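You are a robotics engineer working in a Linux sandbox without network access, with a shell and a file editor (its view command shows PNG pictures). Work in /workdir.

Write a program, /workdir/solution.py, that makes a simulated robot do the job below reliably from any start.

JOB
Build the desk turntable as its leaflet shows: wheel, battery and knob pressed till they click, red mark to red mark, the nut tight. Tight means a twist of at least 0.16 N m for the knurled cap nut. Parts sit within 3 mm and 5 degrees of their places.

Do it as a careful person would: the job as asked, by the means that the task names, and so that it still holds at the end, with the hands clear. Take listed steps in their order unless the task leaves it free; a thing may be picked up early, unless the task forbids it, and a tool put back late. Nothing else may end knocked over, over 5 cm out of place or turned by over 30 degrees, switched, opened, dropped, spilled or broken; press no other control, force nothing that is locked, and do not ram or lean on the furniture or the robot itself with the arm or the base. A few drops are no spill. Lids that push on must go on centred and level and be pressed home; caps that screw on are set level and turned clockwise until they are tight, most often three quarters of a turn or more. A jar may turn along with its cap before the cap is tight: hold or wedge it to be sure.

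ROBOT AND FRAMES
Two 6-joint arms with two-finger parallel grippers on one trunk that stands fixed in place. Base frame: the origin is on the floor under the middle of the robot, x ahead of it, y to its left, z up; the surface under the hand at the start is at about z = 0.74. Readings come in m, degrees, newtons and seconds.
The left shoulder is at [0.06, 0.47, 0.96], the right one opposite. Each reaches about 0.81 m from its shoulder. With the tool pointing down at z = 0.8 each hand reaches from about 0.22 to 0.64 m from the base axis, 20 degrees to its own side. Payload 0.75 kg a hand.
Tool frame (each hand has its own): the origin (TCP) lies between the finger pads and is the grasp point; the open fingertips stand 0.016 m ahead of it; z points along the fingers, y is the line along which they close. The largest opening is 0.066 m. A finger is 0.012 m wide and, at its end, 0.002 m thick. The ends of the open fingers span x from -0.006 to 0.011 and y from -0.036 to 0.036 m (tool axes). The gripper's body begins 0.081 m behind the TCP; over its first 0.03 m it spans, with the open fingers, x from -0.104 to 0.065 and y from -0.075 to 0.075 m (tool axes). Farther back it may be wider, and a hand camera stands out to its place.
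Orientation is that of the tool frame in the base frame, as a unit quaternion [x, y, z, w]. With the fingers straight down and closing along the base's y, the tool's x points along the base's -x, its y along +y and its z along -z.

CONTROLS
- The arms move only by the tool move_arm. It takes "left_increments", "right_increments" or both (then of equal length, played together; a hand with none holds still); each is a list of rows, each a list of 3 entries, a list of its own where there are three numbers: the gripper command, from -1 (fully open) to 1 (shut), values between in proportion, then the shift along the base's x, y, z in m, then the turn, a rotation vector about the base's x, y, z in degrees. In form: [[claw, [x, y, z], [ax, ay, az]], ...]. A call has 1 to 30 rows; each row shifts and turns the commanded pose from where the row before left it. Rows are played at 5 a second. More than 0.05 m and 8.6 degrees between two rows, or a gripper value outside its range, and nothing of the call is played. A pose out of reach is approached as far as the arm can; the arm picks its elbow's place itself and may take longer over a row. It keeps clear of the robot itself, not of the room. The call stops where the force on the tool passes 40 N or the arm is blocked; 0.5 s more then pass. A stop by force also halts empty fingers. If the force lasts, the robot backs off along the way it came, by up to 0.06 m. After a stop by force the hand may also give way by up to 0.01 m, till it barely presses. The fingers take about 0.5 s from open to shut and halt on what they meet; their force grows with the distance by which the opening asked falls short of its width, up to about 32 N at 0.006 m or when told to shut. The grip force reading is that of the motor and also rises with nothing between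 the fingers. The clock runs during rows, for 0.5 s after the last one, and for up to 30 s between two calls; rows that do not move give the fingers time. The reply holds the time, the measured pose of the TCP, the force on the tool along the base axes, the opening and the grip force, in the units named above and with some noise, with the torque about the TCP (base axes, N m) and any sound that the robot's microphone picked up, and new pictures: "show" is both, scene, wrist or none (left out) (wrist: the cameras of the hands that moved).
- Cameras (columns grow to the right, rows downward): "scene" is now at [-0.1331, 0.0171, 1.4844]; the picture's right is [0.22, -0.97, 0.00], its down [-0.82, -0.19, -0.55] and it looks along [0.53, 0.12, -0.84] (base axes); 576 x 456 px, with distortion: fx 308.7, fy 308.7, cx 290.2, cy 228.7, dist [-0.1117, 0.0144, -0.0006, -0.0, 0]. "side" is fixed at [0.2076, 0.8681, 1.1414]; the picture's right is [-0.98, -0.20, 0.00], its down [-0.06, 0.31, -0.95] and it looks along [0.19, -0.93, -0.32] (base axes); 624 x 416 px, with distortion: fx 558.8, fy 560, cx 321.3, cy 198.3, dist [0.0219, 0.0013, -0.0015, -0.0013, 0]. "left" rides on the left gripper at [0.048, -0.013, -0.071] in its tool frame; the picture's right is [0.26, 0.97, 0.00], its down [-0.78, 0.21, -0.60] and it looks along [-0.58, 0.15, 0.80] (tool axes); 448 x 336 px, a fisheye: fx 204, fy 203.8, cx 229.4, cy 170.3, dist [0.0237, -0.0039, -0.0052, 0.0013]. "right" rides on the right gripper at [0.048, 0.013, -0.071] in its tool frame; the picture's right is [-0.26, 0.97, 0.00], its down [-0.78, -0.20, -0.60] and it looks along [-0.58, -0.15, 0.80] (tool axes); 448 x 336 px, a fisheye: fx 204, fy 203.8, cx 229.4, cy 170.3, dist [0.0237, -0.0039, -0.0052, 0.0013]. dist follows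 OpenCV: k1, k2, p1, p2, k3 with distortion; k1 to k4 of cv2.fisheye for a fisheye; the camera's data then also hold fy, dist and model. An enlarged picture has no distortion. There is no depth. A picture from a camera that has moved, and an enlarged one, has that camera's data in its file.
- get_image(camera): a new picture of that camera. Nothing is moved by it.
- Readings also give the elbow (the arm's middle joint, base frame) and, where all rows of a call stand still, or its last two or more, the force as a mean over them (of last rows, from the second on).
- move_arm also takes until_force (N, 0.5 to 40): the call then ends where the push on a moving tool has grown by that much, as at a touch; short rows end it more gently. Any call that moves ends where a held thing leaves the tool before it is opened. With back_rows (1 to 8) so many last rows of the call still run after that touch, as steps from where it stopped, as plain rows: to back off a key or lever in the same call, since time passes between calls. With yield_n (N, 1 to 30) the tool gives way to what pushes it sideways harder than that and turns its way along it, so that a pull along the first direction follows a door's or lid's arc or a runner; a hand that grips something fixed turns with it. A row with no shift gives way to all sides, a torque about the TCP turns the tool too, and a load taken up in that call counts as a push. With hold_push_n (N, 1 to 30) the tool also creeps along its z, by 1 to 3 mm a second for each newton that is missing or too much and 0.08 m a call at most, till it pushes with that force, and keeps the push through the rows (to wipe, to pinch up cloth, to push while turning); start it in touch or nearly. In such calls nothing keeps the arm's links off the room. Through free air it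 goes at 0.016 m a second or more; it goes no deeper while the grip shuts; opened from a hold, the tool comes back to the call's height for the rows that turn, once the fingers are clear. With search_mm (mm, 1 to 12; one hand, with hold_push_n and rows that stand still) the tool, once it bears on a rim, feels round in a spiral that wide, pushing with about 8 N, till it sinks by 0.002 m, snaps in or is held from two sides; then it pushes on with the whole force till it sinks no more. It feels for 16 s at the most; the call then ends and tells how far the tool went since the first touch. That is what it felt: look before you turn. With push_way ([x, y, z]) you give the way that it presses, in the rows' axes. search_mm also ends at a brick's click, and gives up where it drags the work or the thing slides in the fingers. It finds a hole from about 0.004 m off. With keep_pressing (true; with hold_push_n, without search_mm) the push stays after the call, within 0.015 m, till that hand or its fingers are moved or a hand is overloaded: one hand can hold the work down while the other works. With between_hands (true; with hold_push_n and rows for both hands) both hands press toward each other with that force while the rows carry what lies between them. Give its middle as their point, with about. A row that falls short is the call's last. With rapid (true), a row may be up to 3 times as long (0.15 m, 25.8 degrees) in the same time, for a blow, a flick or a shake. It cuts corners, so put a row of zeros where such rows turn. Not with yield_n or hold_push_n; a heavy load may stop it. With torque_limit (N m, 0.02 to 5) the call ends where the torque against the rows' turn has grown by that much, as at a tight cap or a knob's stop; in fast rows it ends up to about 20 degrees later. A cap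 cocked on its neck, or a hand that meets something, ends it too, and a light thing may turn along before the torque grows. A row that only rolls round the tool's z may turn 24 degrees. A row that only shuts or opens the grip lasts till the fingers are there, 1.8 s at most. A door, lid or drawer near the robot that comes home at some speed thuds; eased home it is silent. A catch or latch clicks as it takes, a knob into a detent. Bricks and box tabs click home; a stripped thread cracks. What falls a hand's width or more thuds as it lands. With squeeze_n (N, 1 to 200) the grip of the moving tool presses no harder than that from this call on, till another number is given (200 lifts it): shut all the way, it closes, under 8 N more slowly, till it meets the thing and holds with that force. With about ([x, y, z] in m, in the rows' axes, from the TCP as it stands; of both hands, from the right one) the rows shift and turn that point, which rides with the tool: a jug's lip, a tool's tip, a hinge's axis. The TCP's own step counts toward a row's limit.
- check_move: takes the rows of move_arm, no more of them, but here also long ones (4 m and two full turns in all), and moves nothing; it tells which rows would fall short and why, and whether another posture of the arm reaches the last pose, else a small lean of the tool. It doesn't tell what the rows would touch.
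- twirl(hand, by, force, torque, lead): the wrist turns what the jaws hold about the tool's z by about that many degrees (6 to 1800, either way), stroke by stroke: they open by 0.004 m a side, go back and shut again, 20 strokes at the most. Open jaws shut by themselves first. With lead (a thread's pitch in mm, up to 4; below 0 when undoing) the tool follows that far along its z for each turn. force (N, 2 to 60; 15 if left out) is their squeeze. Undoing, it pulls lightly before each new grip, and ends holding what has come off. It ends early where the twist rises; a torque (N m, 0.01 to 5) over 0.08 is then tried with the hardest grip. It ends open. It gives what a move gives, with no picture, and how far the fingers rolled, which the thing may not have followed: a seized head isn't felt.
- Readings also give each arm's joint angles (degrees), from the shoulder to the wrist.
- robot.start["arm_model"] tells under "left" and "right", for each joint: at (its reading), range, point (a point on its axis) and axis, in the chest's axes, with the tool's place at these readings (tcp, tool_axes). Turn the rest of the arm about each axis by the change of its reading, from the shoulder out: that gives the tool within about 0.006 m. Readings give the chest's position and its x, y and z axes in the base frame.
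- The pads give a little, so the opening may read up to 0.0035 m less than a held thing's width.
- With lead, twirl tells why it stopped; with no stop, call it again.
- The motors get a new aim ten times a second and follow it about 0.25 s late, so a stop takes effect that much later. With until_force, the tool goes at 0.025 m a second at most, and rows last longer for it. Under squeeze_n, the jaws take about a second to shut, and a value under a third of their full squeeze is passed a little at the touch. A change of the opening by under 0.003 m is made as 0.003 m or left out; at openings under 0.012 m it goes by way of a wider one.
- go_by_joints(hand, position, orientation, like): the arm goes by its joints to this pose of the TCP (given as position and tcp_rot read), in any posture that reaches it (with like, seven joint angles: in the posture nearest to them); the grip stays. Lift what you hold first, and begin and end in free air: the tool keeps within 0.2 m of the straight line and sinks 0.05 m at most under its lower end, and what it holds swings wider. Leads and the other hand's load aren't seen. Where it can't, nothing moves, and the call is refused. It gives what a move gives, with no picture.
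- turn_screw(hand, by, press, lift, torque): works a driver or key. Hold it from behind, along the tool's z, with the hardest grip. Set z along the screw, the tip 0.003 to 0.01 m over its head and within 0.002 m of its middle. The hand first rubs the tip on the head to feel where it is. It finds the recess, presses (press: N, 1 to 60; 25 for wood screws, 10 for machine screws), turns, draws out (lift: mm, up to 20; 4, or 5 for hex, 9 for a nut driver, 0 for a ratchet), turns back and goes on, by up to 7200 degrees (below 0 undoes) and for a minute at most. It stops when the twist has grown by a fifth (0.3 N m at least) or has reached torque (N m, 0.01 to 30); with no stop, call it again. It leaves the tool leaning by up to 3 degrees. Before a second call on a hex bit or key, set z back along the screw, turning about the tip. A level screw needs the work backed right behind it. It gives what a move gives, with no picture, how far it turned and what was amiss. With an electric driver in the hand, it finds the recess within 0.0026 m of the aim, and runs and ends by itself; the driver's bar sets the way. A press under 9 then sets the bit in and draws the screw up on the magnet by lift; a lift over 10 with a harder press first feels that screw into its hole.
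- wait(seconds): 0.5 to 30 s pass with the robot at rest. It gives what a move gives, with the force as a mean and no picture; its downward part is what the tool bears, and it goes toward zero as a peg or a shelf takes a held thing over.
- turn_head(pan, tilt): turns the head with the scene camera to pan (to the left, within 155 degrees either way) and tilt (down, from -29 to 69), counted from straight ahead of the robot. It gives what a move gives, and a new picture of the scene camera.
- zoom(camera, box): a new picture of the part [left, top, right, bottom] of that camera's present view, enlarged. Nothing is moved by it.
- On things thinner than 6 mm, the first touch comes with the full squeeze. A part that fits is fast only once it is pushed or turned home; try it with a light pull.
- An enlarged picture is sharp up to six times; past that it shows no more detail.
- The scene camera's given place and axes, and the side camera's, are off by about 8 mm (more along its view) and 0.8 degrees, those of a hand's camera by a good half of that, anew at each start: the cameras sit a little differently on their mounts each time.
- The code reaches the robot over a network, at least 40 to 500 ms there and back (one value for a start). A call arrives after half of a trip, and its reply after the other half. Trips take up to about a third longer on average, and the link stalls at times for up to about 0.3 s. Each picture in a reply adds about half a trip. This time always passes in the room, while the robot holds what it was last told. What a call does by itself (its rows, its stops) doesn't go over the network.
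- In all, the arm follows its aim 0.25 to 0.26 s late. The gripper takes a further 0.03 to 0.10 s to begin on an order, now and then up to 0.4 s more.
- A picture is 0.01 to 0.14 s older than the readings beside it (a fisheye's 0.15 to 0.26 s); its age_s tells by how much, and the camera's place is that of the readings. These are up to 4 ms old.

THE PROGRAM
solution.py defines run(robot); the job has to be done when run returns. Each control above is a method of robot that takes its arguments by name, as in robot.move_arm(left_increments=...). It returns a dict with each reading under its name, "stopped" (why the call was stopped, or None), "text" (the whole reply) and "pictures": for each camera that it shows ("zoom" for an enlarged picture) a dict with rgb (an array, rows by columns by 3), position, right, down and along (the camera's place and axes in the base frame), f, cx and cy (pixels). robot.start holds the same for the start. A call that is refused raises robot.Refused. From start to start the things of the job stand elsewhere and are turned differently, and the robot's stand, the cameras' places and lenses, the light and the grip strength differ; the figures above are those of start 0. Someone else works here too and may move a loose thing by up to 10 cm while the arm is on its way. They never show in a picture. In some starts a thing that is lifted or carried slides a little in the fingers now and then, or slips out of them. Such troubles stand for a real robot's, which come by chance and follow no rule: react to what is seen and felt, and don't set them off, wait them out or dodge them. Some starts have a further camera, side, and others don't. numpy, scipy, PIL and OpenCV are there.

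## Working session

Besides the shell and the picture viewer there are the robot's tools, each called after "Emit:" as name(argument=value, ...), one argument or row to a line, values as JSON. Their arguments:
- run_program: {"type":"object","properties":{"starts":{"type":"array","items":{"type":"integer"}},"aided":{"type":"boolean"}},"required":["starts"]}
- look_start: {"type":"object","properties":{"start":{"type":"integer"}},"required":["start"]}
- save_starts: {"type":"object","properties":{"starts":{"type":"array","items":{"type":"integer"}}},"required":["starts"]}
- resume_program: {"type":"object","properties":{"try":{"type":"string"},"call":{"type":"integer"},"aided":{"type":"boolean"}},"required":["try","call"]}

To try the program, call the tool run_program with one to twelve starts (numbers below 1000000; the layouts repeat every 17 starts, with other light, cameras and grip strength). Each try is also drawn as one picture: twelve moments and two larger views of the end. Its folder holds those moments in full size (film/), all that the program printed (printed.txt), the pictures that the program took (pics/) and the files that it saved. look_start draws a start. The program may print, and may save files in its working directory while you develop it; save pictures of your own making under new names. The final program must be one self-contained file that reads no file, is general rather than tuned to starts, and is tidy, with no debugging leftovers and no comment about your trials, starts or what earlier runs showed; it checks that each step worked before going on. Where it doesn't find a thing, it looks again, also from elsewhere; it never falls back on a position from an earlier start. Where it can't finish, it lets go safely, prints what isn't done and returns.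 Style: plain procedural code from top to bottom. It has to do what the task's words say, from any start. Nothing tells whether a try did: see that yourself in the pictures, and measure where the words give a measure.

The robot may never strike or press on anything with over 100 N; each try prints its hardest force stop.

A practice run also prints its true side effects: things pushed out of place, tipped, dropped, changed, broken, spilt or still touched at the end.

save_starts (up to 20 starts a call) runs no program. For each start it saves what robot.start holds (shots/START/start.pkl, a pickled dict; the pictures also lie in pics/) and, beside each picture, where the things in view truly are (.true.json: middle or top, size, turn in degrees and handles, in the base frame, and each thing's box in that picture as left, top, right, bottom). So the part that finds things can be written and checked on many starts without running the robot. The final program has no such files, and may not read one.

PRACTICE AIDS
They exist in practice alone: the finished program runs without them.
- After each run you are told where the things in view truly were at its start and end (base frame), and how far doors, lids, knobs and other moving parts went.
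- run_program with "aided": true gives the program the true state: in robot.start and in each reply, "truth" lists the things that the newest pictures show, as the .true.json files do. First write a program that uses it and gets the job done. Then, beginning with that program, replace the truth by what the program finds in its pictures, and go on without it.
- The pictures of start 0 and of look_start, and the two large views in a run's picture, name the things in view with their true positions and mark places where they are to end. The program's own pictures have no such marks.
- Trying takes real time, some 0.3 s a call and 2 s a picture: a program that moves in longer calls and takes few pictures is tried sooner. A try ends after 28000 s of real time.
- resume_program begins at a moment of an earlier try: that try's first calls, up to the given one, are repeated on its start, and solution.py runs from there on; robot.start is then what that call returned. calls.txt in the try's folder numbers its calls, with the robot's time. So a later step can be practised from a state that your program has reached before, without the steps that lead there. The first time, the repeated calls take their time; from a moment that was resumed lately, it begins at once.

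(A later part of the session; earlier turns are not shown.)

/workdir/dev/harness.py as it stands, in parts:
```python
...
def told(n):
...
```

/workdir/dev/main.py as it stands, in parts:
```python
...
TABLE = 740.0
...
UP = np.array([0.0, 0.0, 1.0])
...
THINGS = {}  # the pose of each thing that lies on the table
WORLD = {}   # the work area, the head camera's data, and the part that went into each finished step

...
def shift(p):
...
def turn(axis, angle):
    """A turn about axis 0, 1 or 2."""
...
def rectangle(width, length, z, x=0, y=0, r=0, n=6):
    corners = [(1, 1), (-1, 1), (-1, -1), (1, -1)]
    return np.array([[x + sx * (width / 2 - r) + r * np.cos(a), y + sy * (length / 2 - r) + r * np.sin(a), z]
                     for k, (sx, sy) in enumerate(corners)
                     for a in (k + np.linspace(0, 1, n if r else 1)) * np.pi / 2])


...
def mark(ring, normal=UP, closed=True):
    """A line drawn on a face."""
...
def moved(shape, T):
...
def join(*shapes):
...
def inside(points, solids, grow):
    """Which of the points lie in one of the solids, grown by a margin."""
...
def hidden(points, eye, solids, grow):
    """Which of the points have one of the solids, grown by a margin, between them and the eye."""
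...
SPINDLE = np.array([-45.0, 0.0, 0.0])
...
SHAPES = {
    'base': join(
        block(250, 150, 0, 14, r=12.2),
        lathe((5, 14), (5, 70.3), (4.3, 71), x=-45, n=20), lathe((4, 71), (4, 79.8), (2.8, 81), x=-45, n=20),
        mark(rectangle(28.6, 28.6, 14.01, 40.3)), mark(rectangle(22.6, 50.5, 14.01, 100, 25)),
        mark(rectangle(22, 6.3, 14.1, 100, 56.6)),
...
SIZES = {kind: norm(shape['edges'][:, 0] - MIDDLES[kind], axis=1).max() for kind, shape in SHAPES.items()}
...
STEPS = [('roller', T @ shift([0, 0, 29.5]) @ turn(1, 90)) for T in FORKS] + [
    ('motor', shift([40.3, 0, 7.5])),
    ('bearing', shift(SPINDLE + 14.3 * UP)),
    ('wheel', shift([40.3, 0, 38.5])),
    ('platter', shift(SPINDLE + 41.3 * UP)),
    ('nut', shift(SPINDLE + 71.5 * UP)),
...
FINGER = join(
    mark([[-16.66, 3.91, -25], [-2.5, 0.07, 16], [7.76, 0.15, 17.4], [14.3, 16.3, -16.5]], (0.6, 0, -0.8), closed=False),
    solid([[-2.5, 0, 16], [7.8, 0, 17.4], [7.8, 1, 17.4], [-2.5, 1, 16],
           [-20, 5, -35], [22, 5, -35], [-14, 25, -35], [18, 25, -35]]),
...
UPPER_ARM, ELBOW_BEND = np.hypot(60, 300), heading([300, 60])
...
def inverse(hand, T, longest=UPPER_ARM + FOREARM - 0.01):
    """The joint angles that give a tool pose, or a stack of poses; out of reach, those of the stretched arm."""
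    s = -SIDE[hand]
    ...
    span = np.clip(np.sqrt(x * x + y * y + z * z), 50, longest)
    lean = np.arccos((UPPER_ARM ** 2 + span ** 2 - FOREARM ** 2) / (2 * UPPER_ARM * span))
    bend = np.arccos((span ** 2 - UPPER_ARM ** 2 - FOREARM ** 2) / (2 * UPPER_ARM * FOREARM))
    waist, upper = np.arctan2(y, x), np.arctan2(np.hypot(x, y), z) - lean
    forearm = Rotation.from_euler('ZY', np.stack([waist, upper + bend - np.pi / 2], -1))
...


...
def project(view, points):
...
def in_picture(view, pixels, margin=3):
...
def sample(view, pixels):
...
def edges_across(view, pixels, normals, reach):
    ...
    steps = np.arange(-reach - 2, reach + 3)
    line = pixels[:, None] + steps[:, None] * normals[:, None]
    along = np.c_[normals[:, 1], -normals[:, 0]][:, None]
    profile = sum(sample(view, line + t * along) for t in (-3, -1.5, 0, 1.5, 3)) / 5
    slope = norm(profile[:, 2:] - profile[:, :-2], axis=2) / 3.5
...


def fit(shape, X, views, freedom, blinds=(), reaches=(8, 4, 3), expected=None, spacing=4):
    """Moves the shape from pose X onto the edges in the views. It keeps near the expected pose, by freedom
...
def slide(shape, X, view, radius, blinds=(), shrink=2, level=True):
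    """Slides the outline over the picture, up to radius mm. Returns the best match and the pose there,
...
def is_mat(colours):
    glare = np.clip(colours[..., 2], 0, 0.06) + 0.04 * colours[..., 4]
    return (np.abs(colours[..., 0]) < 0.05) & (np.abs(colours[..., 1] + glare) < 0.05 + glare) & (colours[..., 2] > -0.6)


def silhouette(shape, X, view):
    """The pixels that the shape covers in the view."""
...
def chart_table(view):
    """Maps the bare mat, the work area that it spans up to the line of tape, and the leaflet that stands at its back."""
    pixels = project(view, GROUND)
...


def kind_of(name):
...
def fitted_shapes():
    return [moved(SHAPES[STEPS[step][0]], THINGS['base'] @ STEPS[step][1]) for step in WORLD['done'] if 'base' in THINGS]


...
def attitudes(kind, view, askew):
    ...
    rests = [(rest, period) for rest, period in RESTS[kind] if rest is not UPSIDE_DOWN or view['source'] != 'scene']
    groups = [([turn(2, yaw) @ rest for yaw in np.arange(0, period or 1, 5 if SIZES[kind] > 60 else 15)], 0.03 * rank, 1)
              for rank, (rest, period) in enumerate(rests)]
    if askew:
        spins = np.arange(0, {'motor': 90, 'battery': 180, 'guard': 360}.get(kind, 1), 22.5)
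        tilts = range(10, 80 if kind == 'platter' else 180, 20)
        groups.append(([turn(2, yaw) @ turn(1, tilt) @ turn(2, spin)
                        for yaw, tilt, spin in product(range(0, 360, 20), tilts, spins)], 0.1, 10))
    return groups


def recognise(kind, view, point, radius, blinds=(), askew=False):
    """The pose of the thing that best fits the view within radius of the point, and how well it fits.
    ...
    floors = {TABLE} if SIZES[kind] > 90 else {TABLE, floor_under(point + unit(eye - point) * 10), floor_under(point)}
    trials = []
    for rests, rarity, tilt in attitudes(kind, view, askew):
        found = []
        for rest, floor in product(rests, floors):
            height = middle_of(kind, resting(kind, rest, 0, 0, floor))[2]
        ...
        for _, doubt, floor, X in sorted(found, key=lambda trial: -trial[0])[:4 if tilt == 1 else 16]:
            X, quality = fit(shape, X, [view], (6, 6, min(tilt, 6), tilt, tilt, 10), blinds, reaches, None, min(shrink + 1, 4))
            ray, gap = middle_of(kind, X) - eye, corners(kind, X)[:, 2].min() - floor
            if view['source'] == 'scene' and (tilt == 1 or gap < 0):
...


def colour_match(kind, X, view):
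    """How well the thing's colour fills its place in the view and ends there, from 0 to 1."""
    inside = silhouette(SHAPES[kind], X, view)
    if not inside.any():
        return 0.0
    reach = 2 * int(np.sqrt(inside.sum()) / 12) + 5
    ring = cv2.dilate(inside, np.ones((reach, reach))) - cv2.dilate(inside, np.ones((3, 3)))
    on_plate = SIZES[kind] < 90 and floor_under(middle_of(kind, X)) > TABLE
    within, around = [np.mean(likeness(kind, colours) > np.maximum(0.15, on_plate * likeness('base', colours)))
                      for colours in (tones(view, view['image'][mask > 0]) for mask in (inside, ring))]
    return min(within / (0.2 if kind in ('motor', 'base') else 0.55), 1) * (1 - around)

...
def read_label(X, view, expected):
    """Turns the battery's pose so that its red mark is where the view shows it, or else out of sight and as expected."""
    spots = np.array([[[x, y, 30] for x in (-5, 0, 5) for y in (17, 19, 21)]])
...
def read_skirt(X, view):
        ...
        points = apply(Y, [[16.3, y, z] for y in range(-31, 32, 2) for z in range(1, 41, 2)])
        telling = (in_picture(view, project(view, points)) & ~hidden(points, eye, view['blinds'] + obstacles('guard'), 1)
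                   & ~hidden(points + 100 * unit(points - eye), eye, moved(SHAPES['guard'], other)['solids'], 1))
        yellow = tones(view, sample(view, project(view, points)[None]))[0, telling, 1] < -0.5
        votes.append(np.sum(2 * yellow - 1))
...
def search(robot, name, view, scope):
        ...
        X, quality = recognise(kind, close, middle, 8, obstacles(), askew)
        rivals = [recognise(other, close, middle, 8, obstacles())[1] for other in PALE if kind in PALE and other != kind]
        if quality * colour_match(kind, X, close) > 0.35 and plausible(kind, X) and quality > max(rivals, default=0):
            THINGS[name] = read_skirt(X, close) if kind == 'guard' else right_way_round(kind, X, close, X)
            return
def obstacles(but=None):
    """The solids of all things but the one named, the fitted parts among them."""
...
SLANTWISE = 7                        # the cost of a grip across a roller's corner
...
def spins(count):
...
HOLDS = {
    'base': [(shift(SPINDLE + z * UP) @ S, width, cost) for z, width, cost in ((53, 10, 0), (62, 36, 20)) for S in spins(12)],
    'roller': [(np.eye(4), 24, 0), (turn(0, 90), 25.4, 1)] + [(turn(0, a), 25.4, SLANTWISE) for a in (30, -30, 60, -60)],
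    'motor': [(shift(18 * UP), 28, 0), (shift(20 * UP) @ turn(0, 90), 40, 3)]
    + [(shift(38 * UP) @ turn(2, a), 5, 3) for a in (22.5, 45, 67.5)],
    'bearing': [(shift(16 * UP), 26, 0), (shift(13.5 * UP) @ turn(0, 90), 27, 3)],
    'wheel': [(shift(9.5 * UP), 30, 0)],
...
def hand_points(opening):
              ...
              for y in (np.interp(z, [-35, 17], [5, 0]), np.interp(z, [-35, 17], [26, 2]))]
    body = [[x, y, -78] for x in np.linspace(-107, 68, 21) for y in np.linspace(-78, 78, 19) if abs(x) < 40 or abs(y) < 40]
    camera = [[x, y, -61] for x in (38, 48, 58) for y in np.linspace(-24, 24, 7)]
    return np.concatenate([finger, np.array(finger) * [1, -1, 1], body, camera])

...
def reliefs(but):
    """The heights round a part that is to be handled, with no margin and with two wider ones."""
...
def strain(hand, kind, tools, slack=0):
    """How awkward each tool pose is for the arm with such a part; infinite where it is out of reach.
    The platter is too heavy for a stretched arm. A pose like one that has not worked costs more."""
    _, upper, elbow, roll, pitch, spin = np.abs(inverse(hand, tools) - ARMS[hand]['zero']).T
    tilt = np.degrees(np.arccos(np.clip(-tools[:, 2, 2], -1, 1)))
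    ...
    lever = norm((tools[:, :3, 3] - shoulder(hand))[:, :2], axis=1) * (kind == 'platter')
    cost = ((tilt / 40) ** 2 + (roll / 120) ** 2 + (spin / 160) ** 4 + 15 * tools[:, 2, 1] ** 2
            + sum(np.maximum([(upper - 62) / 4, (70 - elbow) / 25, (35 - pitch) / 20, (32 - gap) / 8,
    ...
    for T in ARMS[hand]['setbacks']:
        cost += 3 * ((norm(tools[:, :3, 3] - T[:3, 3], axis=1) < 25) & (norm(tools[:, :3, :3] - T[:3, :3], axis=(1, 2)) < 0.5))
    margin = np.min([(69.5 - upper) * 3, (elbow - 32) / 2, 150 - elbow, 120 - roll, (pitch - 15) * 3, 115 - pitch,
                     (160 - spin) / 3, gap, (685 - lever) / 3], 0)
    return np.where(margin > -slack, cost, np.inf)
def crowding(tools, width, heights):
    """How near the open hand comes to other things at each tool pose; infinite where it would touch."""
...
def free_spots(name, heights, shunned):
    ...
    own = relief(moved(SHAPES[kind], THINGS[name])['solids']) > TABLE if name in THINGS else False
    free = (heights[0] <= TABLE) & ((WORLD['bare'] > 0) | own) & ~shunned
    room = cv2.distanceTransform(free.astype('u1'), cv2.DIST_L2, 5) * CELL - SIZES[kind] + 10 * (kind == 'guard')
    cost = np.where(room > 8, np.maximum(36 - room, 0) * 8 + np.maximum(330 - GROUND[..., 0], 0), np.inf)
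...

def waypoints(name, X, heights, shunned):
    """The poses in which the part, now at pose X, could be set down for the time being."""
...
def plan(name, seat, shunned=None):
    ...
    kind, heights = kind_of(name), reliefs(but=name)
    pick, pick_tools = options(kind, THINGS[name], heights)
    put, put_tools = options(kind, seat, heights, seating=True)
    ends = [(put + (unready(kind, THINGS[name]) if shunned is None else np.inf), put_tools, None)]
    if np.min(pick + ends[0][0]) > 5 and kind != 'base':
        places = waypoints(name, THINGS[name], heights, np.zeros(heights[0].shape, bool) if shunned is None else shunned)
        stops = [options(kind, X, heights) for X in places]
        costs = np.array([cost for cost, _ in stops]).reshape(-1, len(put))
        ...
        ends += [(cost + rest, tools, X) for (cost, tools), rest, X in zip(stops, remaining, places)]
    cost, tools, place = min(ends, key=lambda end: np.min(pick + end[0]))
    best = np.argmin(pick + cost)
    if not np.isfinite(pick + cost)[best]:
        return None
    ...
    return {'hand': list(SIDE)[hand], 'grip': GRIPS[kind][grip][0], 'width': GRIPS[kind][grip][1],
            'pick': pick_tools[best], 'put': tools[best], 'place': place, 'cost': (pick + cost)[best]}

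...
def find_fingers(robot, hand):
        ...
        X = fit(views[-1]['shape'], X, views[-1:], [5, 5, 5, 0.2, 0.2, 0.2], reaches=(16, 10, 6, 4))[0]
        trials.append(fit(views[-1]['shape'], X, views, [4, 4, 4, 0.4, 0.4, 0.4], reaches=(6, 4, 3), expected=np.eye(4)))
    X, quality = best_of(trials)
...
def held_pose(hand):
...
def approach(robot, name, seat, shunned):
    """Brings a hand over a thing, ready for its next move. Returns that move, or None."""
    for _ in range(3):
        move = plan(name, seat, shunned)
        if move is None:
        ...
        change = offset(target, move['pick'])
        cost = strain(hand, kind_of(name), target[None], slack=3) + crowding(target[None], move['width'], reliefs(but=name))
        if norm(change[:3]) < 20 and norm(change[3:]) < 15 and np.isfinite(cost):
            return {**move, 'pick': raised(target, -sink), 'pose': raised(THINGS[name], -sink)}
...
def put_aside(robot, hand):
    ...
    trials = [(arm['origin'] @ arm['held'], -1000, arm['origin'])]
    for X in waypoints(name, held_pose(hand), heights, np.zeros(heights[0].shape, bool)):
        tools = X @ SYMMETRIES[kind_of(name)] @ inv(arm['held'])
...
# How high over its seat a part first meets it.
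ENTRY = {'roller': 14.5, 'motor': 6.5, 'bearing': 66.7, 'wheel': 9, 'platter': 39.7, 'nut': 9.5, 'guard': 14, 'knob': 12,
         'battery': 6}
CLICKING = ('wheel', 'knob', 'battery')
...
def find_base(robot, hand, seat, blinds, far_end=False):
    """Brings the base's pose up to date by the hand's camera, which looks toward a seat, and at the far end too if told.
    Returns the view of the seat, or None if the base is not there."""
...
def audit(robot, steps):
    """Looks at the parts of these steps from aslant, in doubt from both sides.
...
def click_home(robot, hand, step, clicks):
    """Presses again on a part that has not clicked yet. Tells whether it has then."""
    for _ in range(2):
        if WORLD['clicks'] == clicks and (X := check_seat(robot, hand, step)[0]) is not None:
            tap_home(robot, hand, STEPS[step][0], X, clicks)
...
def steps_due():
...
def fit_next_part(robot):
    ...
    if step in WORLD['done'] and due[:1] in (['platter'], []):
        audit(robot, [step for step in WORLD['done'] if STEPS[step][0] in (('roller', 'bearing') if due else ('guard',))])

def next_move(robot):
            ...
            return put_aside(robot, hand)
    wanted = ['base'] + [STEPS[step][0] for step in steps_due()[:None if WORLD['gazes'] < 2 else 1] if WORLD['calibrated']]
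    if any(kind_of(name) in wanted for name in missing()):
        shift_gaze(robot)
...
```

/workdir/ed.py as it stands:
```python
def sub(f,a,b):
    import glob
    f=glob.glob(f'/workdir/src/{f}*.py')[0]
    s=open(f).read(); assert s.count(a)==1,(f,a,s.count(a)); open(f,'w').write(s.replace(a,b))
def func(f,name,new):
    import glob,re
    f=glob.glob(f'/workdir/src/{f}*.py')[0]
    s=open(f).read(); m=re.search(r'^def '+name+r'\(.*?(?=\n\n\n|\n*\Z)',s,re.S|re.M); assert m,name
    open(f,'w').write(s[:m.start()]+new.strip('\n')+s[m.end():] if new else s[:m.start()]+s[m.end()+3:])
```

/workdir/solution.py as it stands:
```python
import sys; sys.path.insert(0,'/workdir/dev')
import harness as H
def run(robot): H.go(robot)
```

```bash
cd /workdir; python3 - <<'E'
from ed import *
sub(1,"""    corners = [(1, 1), (-1, 1), (-1, -1), (1, -1)]
    return np.array([[x + sx * (width / 2 - r) + r * np.cos(a), y + sy * (length / 2 - r) + r * np.sin(a), z]
                     for k, (sx, sy) in enumerate(corners)""","""    return np.array([[x + sx * (width / 2 - r) + r * np.cos(a), y + sy * (length / 2 - r) + r * np.sin(a), z]
                     for k, (sx, sy) in enumerate([(1, 1), (-1, 1), (-1, -1), (1, -1)])""")
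sub(1,"WORLD = {}   # the work area, the head camera's data, and the part that went into each finished step","WORLD = {}   # the maps of the table, the head camera's data, and how far the job has got")
sub(2,"""    mark([[-16.66, 3.91, -25], [-2.5, 0.07, 16], [7.76, 0.15, 17.4], [14.3, 16.3, -16.5]], (0.6, 0, -0.8), closed=False),""",
"""    mark([[-16.66, 3.91, -25], [-2.5, 0.07, 16], [7.76, 0.15, 17.4], [14.3, 16.3, -16.5]], (0.6, 0, -0.8),
         closed=False),""")
sub(3,"    lean = np.arccos((UPPER_ARM","    rise = np.arccos((UPPER_ARM")
sub(3,"np.arctan2(np.hypot(x, y), z) - lean","np.arctan2(np.hypot(x, y), z) - rise")
sub(4,"    line = pixels[:, None] + steps","    across = pixels[:, None] + steps")
sub(4,"sample(view, line + t * along)","sample(view, across + t * along)")
sub(5,"        spins = np.arange(0, {'motor'","        rolls = np.arange(0, {'motor'")
sub(5,"product(range(0, 360, 20), tilts, spins)","product(range(0, 360, 20), tilts, rolls)")
sub(5,"""    inside = silhouette(SHAPES[kind], X, view)
    if not inside.any():
        return 0.0
    reach = 2 * int(np.sqrt(inside.sum()) / 12) + 5
    ring = cv2.dilate(inside, np.ones((reach, reach))) - cv2.dilate(inside, np.ones((3, 3)))""","""    patch = silhouette(SHAPES[kind], X, view)
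    if not patch.any():
        return 0.0
    reach = 2 * int(np.sqrt(patch.sum()) / 12) + 5
    ring = cv2.dilate(patch, np.ones((reach, reach))) - cv2.dilate(patch, np.ones((3, 3)))""")
sub(5,"for mask in (inside, ring))]","for mask in (patch, ring))]")
sub(5,"""    glare = np.clip(colours[..., 2], 0, 0.06) + 0.04 * colours[..., 4]
    return (np.abs(colours[..., 0]) < 0.05) & (np.abs(colours[..., 1] + glare) < 0.05 + glare) & (colours[..., 2] > -0.6)""",
"""    red, blue, brightness, _, clipped = np.moveaxis(colours, -1, 0)
    glare = np.clip(brightness, 0, 0.06) + 0.04 * clipped
    return (np.abs(red) < 0.05) & (np.abs(blue + glare) < 0.05 + glare) & (brightness > -0.6)""")
sub(5,'''"""Maps the bare mat, the work area that it spans up to the line of tape, and the leaflet that stands at its back."""''','''"""Maps the bare mat, the work area that it spans up to the line of tape, and the leaflet at its back."""''')
sub(5,"""    return [moved(SHAPES[STEPS[step][0]], THINGS['base'] @ STEPS[step][1]) for step in WORLD['done'] if 'base' in THINGS]""",
"""    return [moved(SHAPES[STEPS[step][0]], THINGS['base'] @ STEPS[step][1])
            for step in WORLD['done'] if 'base' in THINGS]""")
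sub(5,"""    groups = [([turn(2, yaw) @ rest for yaw in np.arange(0, period or 1, 5 if SIZES[kind] > 60 else 15)], 0.03 * rank, 1)
""","""    pace = 5 if SIZES[kind] > 60 else 15
    groups = [([turn(2, yaw) @ rest for yaw in np.arange(0, period or 1, pace)], 0.03 * rank, 1)
""")
sub(5,"""            X, quality = fit(shape, X, [view], (6, 6, min(tilt, 6), tilt, tilt, 10), blinds, reaches, None, min(shrink + 1, 4))
""","""            freedom = 6, 6, min(tilt, 6), tilt, tilt, 10
            X, quality = fit(shape, X, [view], freedom, blinds, reaches, spacing=min(shrink + 1, 4))
""")
sub(5,'''"""Turns the battery's pose so that its red mark is where the view shows it, or else out of sight and as expected."""''','''"""Turns the battery's pose so that its red mark is where the view shows it, or else hidden and as expected."""''')
sub(5,"""        telling = (in_picture(view, project(view, points)) & ~hidden(points, eye, view['blinds'] + obstacles('guard'), 1)
""","""        telling = (in_picture(view, project(view, points))
                   & ~hidden(points, eye, view['blinds'] + obstacles('guard'), 1)
""")
sub(5,"""        rivals = [recognise(other, close, middle, 8, obstacles())[1] for other in PALE if kind in PALE and other != kind]
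""","""        rivals = [recognise(other, close, middle, 8, obstacles())[1]
                  for other in PALE if kind in PALE and other != kind]
""")
sub(6,"""    'base': [(shift(SPINDLE + z * UP) @ S, width, cost) for z, width, cost in ((53, 10, 0), (62, 36, 20)) for S in spins(12)],
    'roller': [(np.eye(4), 24, 0), (turn(0, 90), 25.4, 1)] + [(turn(0, a), 25.4, SLANTWISE) for a in (30, -30, 60, -60)],
""","""    'base': [(shift(SPINDLE + z * UP) @ S, width, cost)
             for z, width, cost in ((53, 10, 0), (62, 36, 20)) for S in spins(12)],
    'roller': [(np.eye(4), 24, 0), (turn(0, 90), 25.4, 1)]
    + [(turn(0, a), 25.4, SLANTWISE) for a in (30, -30, 60, -60)],
""")
sub(6,"""    body = [[x, y, -78] for x in np.linspace(-107, 68, 21) for y in np.linspace(-78, 78, 19) if abs(x) < 40 or abs(y) < 40]
""","""    body = [[x, y, -78] for x in np.linspace(-107, 68, 21) for y in np.linspace(-78, 78, 19)
            if abs(x) < 40 or abs(y) < 40]
""")
sub(6,"    _, upper, elbow, roll, pitch, spin =","    _, upper, elbow, forearm, pitch, spin =")
sub(6,"(roll / 120) ** 2","(forearm / 120) ** 2")
sub(6,"""150 - elbow, 120 - roll, (pitch - 15) * 3, 115 - pitch,
                     (160 - spin)""","""150 - elbow, 120 - forearm, (pitch - 15) * 3, 115 - pitch,
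                     (160 - spin)""")
sub(6,"""        cost += 3 * ((norm(tools[:, :3, 3] - T[:3, 3], axis=1) < 25) & (norm(tools[:, :3, :3] - T[:3, :3], axis=(1, 2)) < 0.5))
""","""        apart = tools - T
        cost += 3 * ((norm(apart[:, :3, 3], axis=1) < 25) & (norm(apart[:, :3, :3], axis=(1, 2)) < 0.5))
""")
sub(6,"    pick, pick_tools = options","    take, take_tools = options")
sub(6,"""    if np.min(pick + ends[0][0]) > 5 and kind != 'base':
        places = waypoints(name, THINGS[name], heights, np.zeros(heights[0].shape, bool) if shunned is None else shunned)
""","""    if np.min(take + ends[0][0]) > 5 and kind != 'base':
        places = waypoints(name, THINGS[name], heights, shunned)
""")
sub(6,"""key=lambda end: np.min(pick + end[0]))
    best = np.argmin(pick + cost)
    if not np.isfinite(pick + cost)[best]:""","""key=lambda end: np.min(take + end[0]))
    best = np.argmin(take + cost)
    if not np.isfinite(take + cost)[best]:""")
sub(6,"'pick': pick_tools[best], 'put': tools[best], 'place': place, 'cost': (pick + cost)[best]}","'pick': take_tools[best], 'put': tools[best], 'place': place, 'cost': (take + cost)[best]}")
sub(6,"""    free = (heights[0] <= TABLE) & ((WORLD['bare'] > 0) | own) & ~shunned
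""","""    free = (heights[0] <= TABLE) & ((WORLD['bare'] > 0) | own) & (True if shunned is None else ~shunned)
""")
sub(6,"def waypoints(name, X, heights, shunned):","def waypoints(name, X, heights, shunned=None):")
sub(8,"waypoints(name, held_pose(hand), heights, np.zeros(heights[0].shape, bool))","waypoints(name, held_pose(hand), heights)")
sub(7,"""        trials.append(fit(views[-1]['shape'], X, views, [4, 4, 4, 0.4, 0.4, 0.4], reaches=(6, 4, 3), expected=np.eye(4)))""","""        trials.append(fit(shape, X, views, [4, 4, 4, 0.4, 0.4, 0.4], reaches=(6, 4, 3), expected=np.eye(4)))""")
sub(7,"""    trials = []
    for depth in (-10, -5, 0, 5, 10):
        X = slide(views[-1]['shape'], shift(arm['eye'][:3, 2] * depth), views[-1], 14, shrink=3, level=False)[1]
        X = fit(views[-1]['shape'], X, views[-1:]""","""    shape, trials = views[-1]['shape'], []
    for depth in (-10, -5, 0, 5, 10):
        X = slide(shape, shift(arm['eye'][:3, 2] * depth), views[-1], 14, shrink=3, level=False)[1]
        X = fit(shape, X, views[-1:]""")
sub(8,"""        cost = strain(hand, kind_of(name), target[None], slack=3) + crowding(target[None], move['width'], reliefs(but=name))
""","""        cost = (strain(hand, kind_of(name), target[None], slack=3)
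                + crowding(target[None], move['width'], reliefs(but=name)))
""")
sub(8,"""ENTRY = {'roller': 14.5, 'motor': 6.5, 'bearing': 66.7, 'wheel': 9, 'platter': 39.7, 'nut': 9.5, 'guard': 14, 'knob': 12,
         'battery': 6}""","""ENTRY = {'roller': 14.5, 'motor': 6.5, 'bearing': 66.7, 'wheel': 9, 'platter': 39.7, 'nut': 9.5, 'guard': 14,
         'knob': 12, 'battery': 6}""")
sub(8,'''"""Brings the base's pose up to date by the hand's camera, which looks toward a seat, and at the far end too if told.''','''"""Brings the base's pose up to date by the hand's camera, which looks toward a seat and, if told, the far end.''')
sub(8,"""    for _ in range(2):
        if WORLD['clicks'] == clicks and (X""","""    for _ in range(3):
        if WORLD['clicks'] == clicks and (X""")
sub(9,"""        audit(robot, [step for step in WORLD['done'] if STEPS[step][0] in (('roller', 'bearing') if due else ('guard',))])""",
"""        kinds = ('roller', 'bearing') if due else ('guard',)
        audit(robot, [step for step in WORLD['done'] if STEPS[step][0] in kinds])""")
sub(9,"""    wanted = ['base'] + [STEPS[step][0] for step in steps_due()[:None if WORLD['gazes'] < 2 else 1] if WORLD['calibrated']]
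""","""    ahead = steps_due()[:None if WORLD['gazes'] < 2 else 1] if WORLD['calibrated'] else []
    wanted = ['base'] + [STEPS[step][0] for step in ahead]
""")
E
cat > build.sh <<'E'
#!/bin/sh
cd /workdir; python3 -c "
import glob
open('dev/main.py','w').write('\n\n\n'.join(open(f).read().strip('\n') for f in sorted(glob.glob('src/[1-9]*.py')))+'\n')"
python3 -m py_compile dev/main.py
E
./build.sh; awk 'length>120{print FILENAME": "FNR": "length}' dev/main.py; wc -l dev/main.py; grep -n -B3 -A2 '^# -----' dev/main.py | head -90
```

```text
1961 dev/main.py
23-WORLD = {}   # the maps of the table, the head camera's data, and how far the job has got
24-
25-
26:# ---------------------------------------------------------------- geometry
27-
28-def unit(v):
--
84-    return shift([x, y, TABLE]) @ turn(2, yaw)
85-
86-
87:# ---------------------------------------------------------------- shapes
88-# A shape has edges (two ends and the normals of the two faces) and convex solids.
89-
--
178-    return result
179-
180-
181:# ---------------------------------------------------------------- the kit
182-# Each part's own frame has z up as it is fitted and its origin under its middle;
183-# a roller's has z along the axle and its origin in the middle.
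--
299-    return join(*[moved(FINGER, pose(np.diag([1, side, 1]), [0, side * opening / 2, 0])) for side in (1, -1)])
300-
301-
302:# ---------------------------------------------------------------- arms
303-# Joints: waist, shoulder, elbow, forearm roll, wrist pitch, tool roll.
304-
--
501-        jump(robot, hand, PARKED)
502-
503-
504:# ---------------------------------------------------------------- pictures
505-
506-RIM = 60   # pixels round the edge maps
--
665-    return best / len(own), shift(step) @ X
666-
667-
668:# ---------------------------------------------------------------- finding things
669-
670-CELL = 2.0
--
1048-        park(robot, hand)
1049-
1050-
1051:# ---------------------------------------------------------------- planning
1052-
1053-PINCH = np.array([2.5, 0.0, 11.0])   # where the pads take hold, in the tool's frame
--
1278-    return min(trials, key=lambda trial: trial[0])[1]
1279-
1280-
1281:# ---------------------------------------------------------------- calibration
1282-
1283-def find_fingers(robot, hand):
--
1354-    return True
1355-
1356-
1357:# ---------------------------------------------------------------- picking and carrying
1358-
1359-HOVER = 45.0
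--
1524-        THINGS.pop(name, None)
1525-
1526-
1527:# ---------------------------------------------------------------- fitting
1528-
1529-# How high over its seat a part first meets it.
--
1859-        let_go(robot, hand, rise=60)
1860-
1861-
1862:# ---------------------------------------------------------------- the job
1863-
1864-PATIENCE = 16   # moves in a row that may pass without a further part being fitted
```

```bash
cd /workdir; cp dev/main.py solution.py; cp dev/main.py dev/main032.py; df -h /workdir | tail -1; du -sh runs
```

```text
/dev/vda        252G   28G   54G  34% /
26G	runs
```

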